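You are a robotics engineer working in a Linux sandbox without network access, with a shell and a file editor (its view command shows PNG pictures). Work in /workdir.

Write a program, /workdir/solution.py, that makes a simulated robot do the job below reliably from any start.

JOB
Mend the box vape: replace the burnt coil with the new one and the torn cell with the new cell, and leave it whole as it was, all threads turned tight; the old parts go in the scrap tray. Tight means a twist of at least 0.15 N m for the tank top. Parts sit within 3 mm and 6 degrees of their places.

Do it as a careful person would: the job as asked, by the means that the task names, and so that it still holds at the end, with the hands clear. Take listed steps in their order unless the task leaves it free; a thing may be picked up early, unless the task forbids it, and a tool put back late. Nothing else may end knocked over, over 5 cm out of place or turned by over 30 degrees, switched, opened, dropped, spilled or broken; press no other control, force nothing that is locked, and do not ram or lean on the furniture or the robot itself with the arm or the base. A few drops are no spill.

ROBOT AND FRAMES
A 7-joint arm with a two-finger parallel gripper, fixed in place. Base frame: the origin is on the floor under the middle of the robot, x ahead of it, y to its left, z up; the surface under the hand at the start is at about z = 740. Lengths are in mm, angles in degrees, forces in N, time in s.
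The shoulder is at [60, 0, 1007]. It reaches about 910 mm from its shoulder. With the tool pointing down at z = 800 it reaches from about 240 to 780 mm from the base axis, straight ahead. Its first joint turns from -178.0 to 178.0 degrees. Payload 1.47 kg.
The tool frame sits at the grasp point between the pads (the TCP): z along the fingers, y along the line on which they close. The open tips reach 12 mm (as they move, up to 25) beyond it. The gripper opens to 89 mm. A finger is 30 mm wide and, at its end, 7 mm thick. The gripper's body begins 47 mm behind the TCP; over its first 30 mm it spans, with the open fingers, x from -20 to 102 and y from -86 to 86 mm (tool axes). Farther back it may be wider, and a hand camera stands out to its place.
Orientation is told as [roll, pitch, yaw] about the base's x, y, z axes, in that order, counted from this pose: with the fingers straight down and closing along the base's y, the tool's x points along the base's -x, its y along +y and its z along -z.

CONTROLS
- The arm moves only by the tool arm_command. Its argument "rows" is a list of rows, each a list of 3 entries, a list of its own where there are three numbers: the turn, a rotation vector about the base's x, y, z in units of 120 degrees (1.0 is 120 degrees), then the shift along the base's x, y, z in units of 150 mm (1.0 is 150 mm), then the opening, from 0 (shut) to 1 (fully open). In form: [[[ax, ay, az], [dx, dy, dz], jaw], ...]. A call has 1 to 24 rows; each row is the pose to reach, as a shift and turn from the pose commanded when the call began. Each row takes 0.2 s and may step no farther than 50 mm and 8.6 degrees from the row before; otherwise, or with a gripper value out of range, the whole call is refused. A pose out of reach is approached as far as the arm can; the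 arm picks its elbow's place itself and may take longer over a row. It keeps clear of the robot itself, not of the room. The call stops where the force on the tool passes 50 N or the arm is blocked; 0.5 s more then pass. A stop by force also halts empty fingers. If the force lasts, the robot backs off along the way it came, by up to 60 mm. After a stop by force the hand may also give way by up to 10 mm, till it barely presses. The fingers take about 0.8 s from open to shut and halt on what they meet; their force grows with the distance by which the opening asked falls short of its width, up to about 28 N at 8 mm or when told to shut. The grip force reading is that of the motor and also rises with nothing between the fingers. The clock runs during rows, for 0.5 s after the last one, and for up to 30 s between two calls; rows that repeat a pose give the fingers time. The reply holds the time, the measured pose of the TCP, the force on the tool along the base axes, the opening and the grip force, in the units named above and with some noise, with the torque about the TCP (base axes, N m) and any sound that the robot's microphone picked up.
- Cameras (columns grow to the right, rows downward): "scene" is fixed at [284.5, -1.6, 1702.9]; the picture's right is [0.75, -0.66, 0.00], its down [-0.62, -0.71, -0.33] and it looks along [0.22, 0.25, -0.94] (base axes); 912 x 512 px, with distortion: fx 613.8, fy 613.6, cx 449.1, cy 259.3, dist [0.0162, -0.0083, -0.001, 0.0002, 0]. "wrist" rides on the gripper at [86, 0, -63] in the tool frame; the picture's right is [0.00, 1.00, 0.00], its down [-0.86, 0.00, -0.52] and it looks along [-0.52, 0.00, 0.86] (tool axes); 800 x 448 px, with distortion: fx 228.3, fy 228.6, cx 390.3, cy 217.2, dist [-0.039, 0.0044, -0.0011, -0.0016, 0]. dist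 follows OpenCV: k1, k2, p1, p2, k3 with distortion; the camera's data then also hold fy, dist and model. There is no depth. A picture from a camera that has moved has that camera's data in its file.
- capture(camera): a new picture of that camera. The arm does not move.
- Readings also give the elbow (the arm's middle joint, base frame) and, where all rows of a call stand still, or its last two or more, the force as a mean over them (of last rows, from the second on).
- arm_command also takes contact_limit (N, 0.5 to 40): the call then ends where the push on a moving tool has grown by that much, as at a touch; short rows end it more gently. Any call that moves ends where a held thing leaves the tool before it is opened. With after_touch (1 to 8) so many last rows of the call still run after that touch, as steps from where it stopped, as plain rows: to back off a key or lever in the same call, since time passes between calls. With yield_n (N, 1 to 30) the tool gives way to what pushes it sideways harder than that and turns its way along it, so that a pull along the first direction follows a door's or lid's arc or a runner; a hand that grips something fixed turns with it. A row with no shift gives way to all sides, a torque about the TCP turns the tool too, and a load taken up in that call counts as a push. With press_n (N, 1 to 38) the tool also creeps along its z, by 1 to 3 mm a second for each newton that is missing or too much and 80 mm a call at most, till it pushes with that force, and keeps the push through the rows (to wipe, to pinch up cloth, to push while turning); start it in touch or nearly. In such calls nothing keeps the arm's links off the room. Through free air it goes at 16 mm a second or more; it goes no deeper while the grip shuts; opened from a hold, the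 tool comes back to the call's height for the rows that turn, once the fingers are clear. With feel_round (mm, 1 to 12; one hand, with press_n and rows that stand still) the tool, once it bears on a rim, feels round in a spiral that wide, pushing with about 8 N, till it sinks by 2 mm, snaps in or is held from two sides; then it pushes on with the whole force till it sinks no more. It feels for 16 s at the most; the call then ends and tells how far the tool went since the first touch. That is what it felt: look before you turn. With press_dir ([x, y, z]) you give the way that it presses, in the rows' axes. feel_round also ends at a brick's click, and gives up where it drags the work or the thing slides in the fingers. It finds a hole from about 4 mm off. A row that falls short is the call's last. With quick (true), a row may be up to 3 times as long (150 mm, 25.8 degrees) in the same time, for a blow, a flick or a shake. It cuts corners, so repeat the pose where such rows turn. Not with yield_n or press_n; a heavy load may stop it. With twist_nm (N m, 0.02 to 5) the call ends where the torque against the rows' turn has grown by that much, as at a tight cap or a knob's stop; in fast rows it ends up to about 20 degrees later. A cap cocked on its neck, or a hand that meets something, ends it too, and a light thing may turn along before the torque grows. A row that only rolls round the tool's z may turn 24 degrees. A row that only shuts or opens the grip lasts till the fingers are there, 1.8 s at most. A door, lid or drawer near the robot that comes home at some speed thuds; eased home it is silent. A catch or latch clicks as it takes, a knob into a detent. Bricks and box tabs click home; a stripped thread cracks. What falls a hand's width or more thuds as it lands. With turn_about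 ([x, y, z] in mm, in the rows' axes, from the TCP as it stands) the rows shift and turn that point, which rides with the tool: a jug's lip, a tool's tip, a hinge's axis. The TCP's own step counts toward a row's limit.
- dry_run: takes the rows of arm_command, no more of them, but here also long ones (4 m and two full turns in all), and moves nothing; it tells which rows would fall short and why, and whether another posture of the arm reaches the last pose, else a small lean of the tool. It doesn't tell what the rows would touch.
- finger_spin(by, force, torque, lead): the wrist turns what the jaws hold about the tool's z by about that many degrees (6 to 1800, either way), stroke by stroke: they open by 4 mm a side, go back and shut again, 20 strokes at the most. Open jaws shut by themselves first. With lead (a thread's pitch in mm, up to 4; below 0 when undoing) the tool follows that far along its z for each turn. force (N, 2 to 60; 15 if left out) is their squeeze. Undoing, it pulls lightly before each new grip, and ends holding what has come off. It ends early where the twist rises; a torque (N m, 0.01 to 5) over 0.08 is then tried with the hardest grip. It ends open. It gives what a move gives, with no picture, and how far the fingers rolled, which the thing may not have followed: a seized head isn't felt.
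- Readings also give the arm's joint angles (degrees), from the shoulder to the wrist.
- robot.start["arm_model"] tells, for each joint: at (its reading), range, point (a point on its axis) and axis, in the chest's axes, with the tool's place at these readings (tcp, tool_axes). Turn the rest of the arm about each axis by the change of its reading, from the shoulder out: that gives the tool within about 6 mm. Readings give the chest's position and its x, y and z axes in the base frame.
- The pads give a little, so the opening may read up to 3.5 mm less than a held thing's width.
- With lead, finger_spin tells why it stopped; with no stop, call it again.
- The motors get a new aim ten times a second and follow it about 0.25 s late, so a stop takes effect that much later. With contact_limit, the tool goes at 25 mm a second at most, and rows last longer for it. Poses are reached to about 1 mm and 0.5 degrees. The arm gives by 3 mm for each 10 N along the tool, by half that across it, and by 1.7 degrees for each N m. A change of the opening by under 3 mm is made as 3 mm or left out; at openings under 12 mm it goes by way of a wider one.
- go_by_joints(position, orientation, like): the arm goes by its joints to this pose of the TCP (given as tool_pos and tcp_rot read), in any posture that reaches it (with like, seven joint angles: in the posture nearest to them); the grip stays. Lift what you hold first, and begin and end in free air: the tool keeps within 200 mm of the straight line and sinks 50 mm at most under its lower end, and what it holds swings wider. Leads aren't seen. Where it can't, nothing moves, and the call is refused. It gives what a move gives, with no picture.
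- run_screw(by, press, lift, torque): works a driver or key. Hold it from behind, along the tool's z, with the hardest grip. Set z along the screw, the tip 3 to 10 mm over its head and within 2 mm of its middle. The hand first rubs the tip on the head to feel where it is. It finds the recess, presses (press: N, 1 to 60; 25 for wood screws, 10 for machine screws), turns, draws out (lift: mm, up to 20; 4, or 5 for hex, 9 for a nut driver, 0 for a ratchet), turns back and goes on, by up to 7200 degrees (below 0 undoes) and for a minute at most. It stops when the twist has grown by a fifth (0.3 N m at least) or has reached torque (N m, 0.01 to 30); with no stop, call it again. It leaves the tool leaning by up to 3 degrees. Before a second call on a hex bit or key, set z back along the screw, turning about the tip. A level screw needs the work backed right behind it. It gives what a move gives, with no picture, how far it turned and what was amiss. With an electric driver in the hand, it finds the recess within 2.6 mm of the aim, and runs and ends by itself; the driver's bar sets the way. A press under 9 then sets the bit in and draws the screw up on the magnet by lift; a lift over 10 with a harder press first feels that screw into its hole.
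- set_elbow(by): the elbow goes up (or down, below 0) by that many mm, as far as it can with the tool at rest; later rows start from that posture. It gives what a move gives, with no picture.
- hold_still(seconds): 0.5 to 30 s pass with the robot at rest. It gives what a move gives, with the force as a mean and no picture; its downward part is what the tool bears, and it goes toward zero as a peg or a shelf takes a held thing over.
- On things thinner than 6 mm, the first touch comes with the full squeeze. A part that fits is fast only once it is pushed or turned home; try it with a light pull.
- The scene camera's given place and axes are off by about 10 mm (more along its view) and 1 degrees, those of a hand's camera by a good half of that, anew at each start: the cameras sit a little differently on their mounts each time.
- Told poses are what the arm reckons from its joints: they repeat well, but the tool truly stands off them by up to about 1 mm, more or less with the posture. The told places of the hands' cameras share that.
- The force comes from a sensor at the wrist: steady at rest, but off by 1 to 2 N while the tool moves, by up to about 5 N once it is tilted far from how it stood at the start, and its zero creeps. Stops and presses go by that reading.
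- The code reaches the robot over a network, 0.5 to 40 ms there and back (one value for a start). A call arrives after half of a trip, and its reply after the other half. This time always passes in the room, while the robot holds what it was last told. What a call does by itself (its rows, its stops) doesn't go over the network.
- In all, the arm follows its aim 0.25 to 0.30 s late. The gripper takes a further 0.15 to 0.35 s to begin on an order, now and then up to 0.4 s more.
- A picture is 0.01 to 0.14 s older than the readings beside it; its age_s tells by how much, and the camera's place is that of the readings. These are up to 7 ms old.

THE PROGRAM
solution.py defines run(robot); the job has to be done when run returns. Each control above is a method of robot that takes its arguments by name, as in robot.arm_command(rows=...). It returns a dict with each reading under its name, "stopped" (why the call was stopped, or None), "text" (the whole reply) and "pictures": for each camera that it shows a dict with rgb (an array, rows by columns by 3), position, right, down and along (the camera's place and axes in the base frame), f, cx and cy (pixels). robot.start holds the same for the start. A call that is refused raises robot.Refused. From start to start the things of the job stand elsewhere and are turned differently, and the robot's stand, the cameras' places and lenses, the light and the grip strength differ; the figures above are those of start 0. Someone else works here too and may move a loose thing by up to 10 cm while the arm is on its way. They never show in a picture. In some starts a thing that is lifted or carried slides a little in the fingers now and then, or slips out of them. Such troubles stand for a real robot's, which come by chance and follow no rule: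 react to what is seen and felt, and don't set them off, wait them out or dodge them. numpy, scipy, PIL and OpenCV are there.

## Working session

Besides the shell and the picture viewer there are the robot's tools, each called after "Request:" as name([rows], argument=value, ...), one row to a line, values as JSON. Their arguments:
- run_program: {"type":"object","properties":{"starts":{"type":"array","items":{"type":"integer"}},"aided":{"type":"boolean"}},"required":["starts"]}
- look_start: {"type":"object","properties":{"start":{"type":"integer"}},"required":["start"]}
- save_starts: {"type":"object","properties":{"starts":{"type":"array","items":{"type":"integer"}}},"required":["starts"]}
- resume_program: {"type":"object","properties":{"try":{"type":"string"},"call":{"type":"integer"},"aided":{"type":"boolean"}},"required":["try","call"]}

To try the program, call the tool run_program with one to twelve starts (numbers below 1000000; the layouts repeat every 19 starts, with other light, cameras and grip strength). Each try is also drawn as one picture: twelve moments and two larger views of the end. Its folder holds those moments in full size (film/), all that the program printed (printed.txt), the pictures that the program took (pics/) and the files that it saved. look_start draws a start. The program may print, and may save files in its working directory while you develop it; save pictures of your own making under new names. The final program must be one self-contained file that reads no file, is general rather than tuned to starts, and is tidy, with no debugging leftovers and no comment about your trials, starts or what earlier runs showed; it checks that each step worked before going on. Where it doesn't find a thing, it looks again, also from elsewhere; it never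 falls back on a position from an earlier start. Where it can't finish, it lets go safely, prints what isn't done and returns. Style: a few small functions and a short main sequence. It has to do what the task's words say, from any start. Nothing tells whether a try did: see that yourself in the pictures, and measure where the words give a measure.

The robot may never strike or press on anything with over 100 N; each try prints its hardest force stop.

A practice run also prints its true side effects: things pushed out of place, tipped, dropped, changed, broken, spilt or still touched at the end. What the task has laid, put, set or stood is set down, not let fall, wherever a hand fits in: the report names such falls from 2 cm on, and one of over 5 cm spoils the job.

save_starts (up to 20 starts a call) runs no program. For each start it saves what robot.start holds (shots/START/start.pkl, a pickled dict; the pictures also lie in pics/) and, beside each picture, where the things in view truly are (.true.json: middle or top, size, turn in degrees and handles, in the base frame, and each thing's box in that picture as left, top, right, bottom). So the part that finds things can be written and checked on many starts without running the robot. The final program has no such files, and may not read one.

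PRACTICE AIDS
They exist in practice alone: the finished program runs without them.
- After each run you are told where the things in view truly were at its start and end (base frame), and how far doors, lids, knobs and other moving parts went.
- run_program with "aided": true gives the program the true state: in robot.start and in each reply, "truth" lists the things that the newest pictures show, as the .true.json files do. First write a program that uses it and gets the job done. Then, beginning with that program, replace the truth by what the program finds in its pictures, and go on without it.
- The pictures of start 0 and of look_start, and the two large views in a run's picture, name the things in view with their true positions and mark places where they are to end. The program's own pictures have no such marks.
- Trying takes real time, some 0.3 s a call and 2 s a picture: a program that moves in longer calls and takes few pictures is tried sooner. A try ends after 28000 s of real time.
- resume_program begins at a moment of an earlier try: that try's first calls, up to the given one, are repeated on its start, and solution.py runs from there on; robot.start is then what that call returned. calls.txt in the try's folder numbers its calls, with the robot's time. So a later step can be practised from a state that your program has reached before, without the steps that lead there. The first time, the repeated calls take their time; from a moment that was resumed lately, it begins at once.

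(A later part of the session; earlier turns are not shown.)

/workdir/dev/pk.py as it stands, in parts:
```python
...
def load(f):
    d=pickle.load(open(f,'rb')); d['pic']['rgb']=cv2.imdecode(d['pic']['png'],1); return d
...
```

```bash
cd /workdir/dev; python - <<'E'
import pickle
for r,a,b in (('050_start83',252,266),('050_start13',118,133)):
    print(r)
    for row in pickle.load(open(f'../runs/{r}/trace.pkl','rb')):
        if a<=row[0]<=b: print(row[:6],row[8])
E
```

```text
050_start83
(252, 'capture', 461.5, [400.2, -2.8, 929.9], [-0.2, 0.2, 32.4], 88.8) [-59.7, -39.4, 53.0, 143.8, 33.2, 66.4, 119.0]
(253, 'arm_command', 466.2, [400.2, -2.8, 929.9], [-0.2, 0.2, 32.5], 44.0) [-59.7, -39.3, 53.0, 143.7, 33.2, 66.4, 118.9]
(254, 'arm_command', 467.9, [413.4, -25.5, 847.8], [0.1, 0.0, 36.5], 44.0) [-69.9, -25.2, 66.7, 148.5, 32.5, 47.0, 114.8]
(255, 'arm_command', 472.1, [413.9, -25.3, 804.9], [0.1, 0.0, 36.4], 44.0) [-80.6, -16.3, 79.7, 150.8, 28.5, 35.6, 118.5]
(256, 'capture', 472.1, [413.9, -25.3, 804.9], [0.1, 0.0, 36.4], 44.0) [-80.6, -16.3, 79.7, 150.8, 28.5, 35.6, 118.5]
(257, 'arm_command', 475.4, [414.0, -25.7, 774.0], [0.1, 0.0, 36.4], 44.0) [-102.7, -13.0, 102.8, 151.5, 27.7, 28.4, 119.3]
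(258, 'arm_command', 476.9, [414.2, -25.6, 774.1], [0.0, 0.0, 36.7], 30.0) [-102.6, -13.0, 102.7, 151.5, 27.6, 28.4, 119.0]
(259, 'arm_command', 477.9, [413.9, -25.5, 789.8], [0.1, 0.0, 36.7], 30.0) [-89.0, -12.3, 88.3, 151.6, 24.4, 31.2, 121.4]
(260, 'arm_command', 481.2, [570.2, 92.4, 894.9], [0.0, -0.1, 90.1], 30.0) [-117.3, -23.8, 121.8, 111.4, 24.0, 57.9, 83.4]
(261, 'arm_command', 483.6, [569.4, 93.0, 1060.0], [0.0, -0.1, 90.0], 30.0) [-115.2, -14.8, 117.2, 92.1, 13.3, 81.3, 90.8]
(262, 'arm_command', 488.4, [621.6, 200.0, 794.2], [0.0, 0.2, -162.2], 30.0) [-136.1, -39.9, 150.6, 95.7, 24.1, 50.6, -13.1]
(263, 'arm_command', 491.7, [621.8, 199.3, 1060.3], [-0.2, -0.2, -162.2], 30.0) [-136.9, -29.5, 144.0, 66.9, 17.0, 88.8, -7.5]
(264, 'arm_command', 496.2, [622.1, 199.2, 1010.5], [-0.2, -0.1, -162.2], 30.0) [-135.1, -28.4, 144.7, 76.8, 16.4, 80.0, -7.8]
(265, 'arm_command', 500.8, [622.0, 199.0, 961.3], [-0.2, -0.1, -162.3], 30.0) [-134.3, -29.0, 145.3, 84.0, 17.0, 72.3, -8.5]
(266, 'arm_command', 505.4, [621.6, 199.2, 910.6], [-0.2, -0.1, -162.2], 30.0) [-133.0, -31.6, 144.7, 89.3, 19.6, 65.5, -10.3]
050_start13
(118, 'capture', 201.7, [541.7, 125.3, 930.1], [0.0, 0.1, -21.0], 88.8) [-20.1, 9.1, 36.3, 114.2, -6.3, 58.7, -139.8]
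(119, 'arm_command', 208.8, [541.9, 125.3, 930.2], [-0.1, 0.1, -21.1], 70.1) [-20.0, 9.1, 36.3, 114.2, -6.3, 58.7, -139.7]
(120, 'arm_command', 212.2, [506.5, 135.1, 894.9], [-0.1, 11.5, -115.2], 70.1) [-16.5, 0.3, 30.2, 131.5, 13.3, 41.8, -60.5]
(121, 'arm_command', 215.4, [479.1, 143.8, 851.5], [0.2, 30.0, 171.6], 70.1) [-31.9, -4.8, 49.4, 149.7, -56.6, 11.5, 80.5]
(122, 'arm_command', 219.4, [479.1, 144.2, 810.2], [0.2, 30.0, 171.6], 70.1) [-31.8, 8.0, 48.8, 145.1, -86.0, 17.8, 105.0]
(123, 'capture', 219.4, [479.1, 144.2, 810.2], [0.2, 30.0, 171.6], 70.1) [-31.8, 8.0, 48.8, 145.1, -86.0, 17.8, 105.0]
(124, 'arm_command', 223.4, [479.7, 144.1, 770.5], [0.2, 30.0, 171.6], 70.1) [-30.6, 19.0, 48.0, 142.4, -101.5, 24.9, 116.9]
(125, 'arm_command', 225.8, [479.7, 144.2, 770.6], [0.2, 30.0, 171.6], 30.7) [-30.6, 19.0, 48.1, 142.4, -101.4, 24.9, 116.8]
(126, 'arm_command', 228.4, [479.0, 143.8, 788.9], [0.2, 29.9, 171.6], 30.7) [-31.9, 14.3, 49.2, 143.6, -95.3, 21.8, 112.1]
(127, 'arm_command', 231.6, [440.1, 198.7, 793.9], [-0.1, 15.5, -115.0], 30.7) [-58.7, 37.4, 75.7, 143.0, -57.6, 28.1, -2.3]
(128, 'arm_command', 235.2, [439.7, 198.6, 1060.3], [-0.1, 15.5, -115.0], 30.7) [-80.6, 45.1, 123.7, 123.0, -33.3, 71.6, -10.5]
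(129, 'arm_command', 240.5, [439.8, 197.8, 792.8], [-0.2, 15.2, -115.5], 30.7) [-58.2, 36.5, 75.2, 143.1, -56.8, 27.5, -2.4]
(130, 'arm_command', 243.9, [440.2, 197.7, 1060.7], [-0.1, 15.2, -115.4], 30.7) [-81.3, 44.2, 123.9, 122.8, -32.5, 71.5, -10.8]
(131, 'arm_command', 248.5, [440.3, 197.8, 1010.8], [-0.2, 15.2, -115.5], 30.7) [-81.5, 44.9, 119.4, 129.6, -35.9, 64.4, -9.9]
(132, 'arm_command', 253.1, [440.1, 197.9, 961.0], [-0.2, 15.2, -115.5], 30.7) [-80.6, 44.3, 113.6, 135.2, -39.6, 56.9, -9.1]
(133, 'arm_command', 257.7, [440.0, 197.8, 910.6], [-0.2, 15.2, -115.5], 30.7) [-78.0, 42.2, 105.7, 139.5, -43.6, 48.5, -8.3]
```

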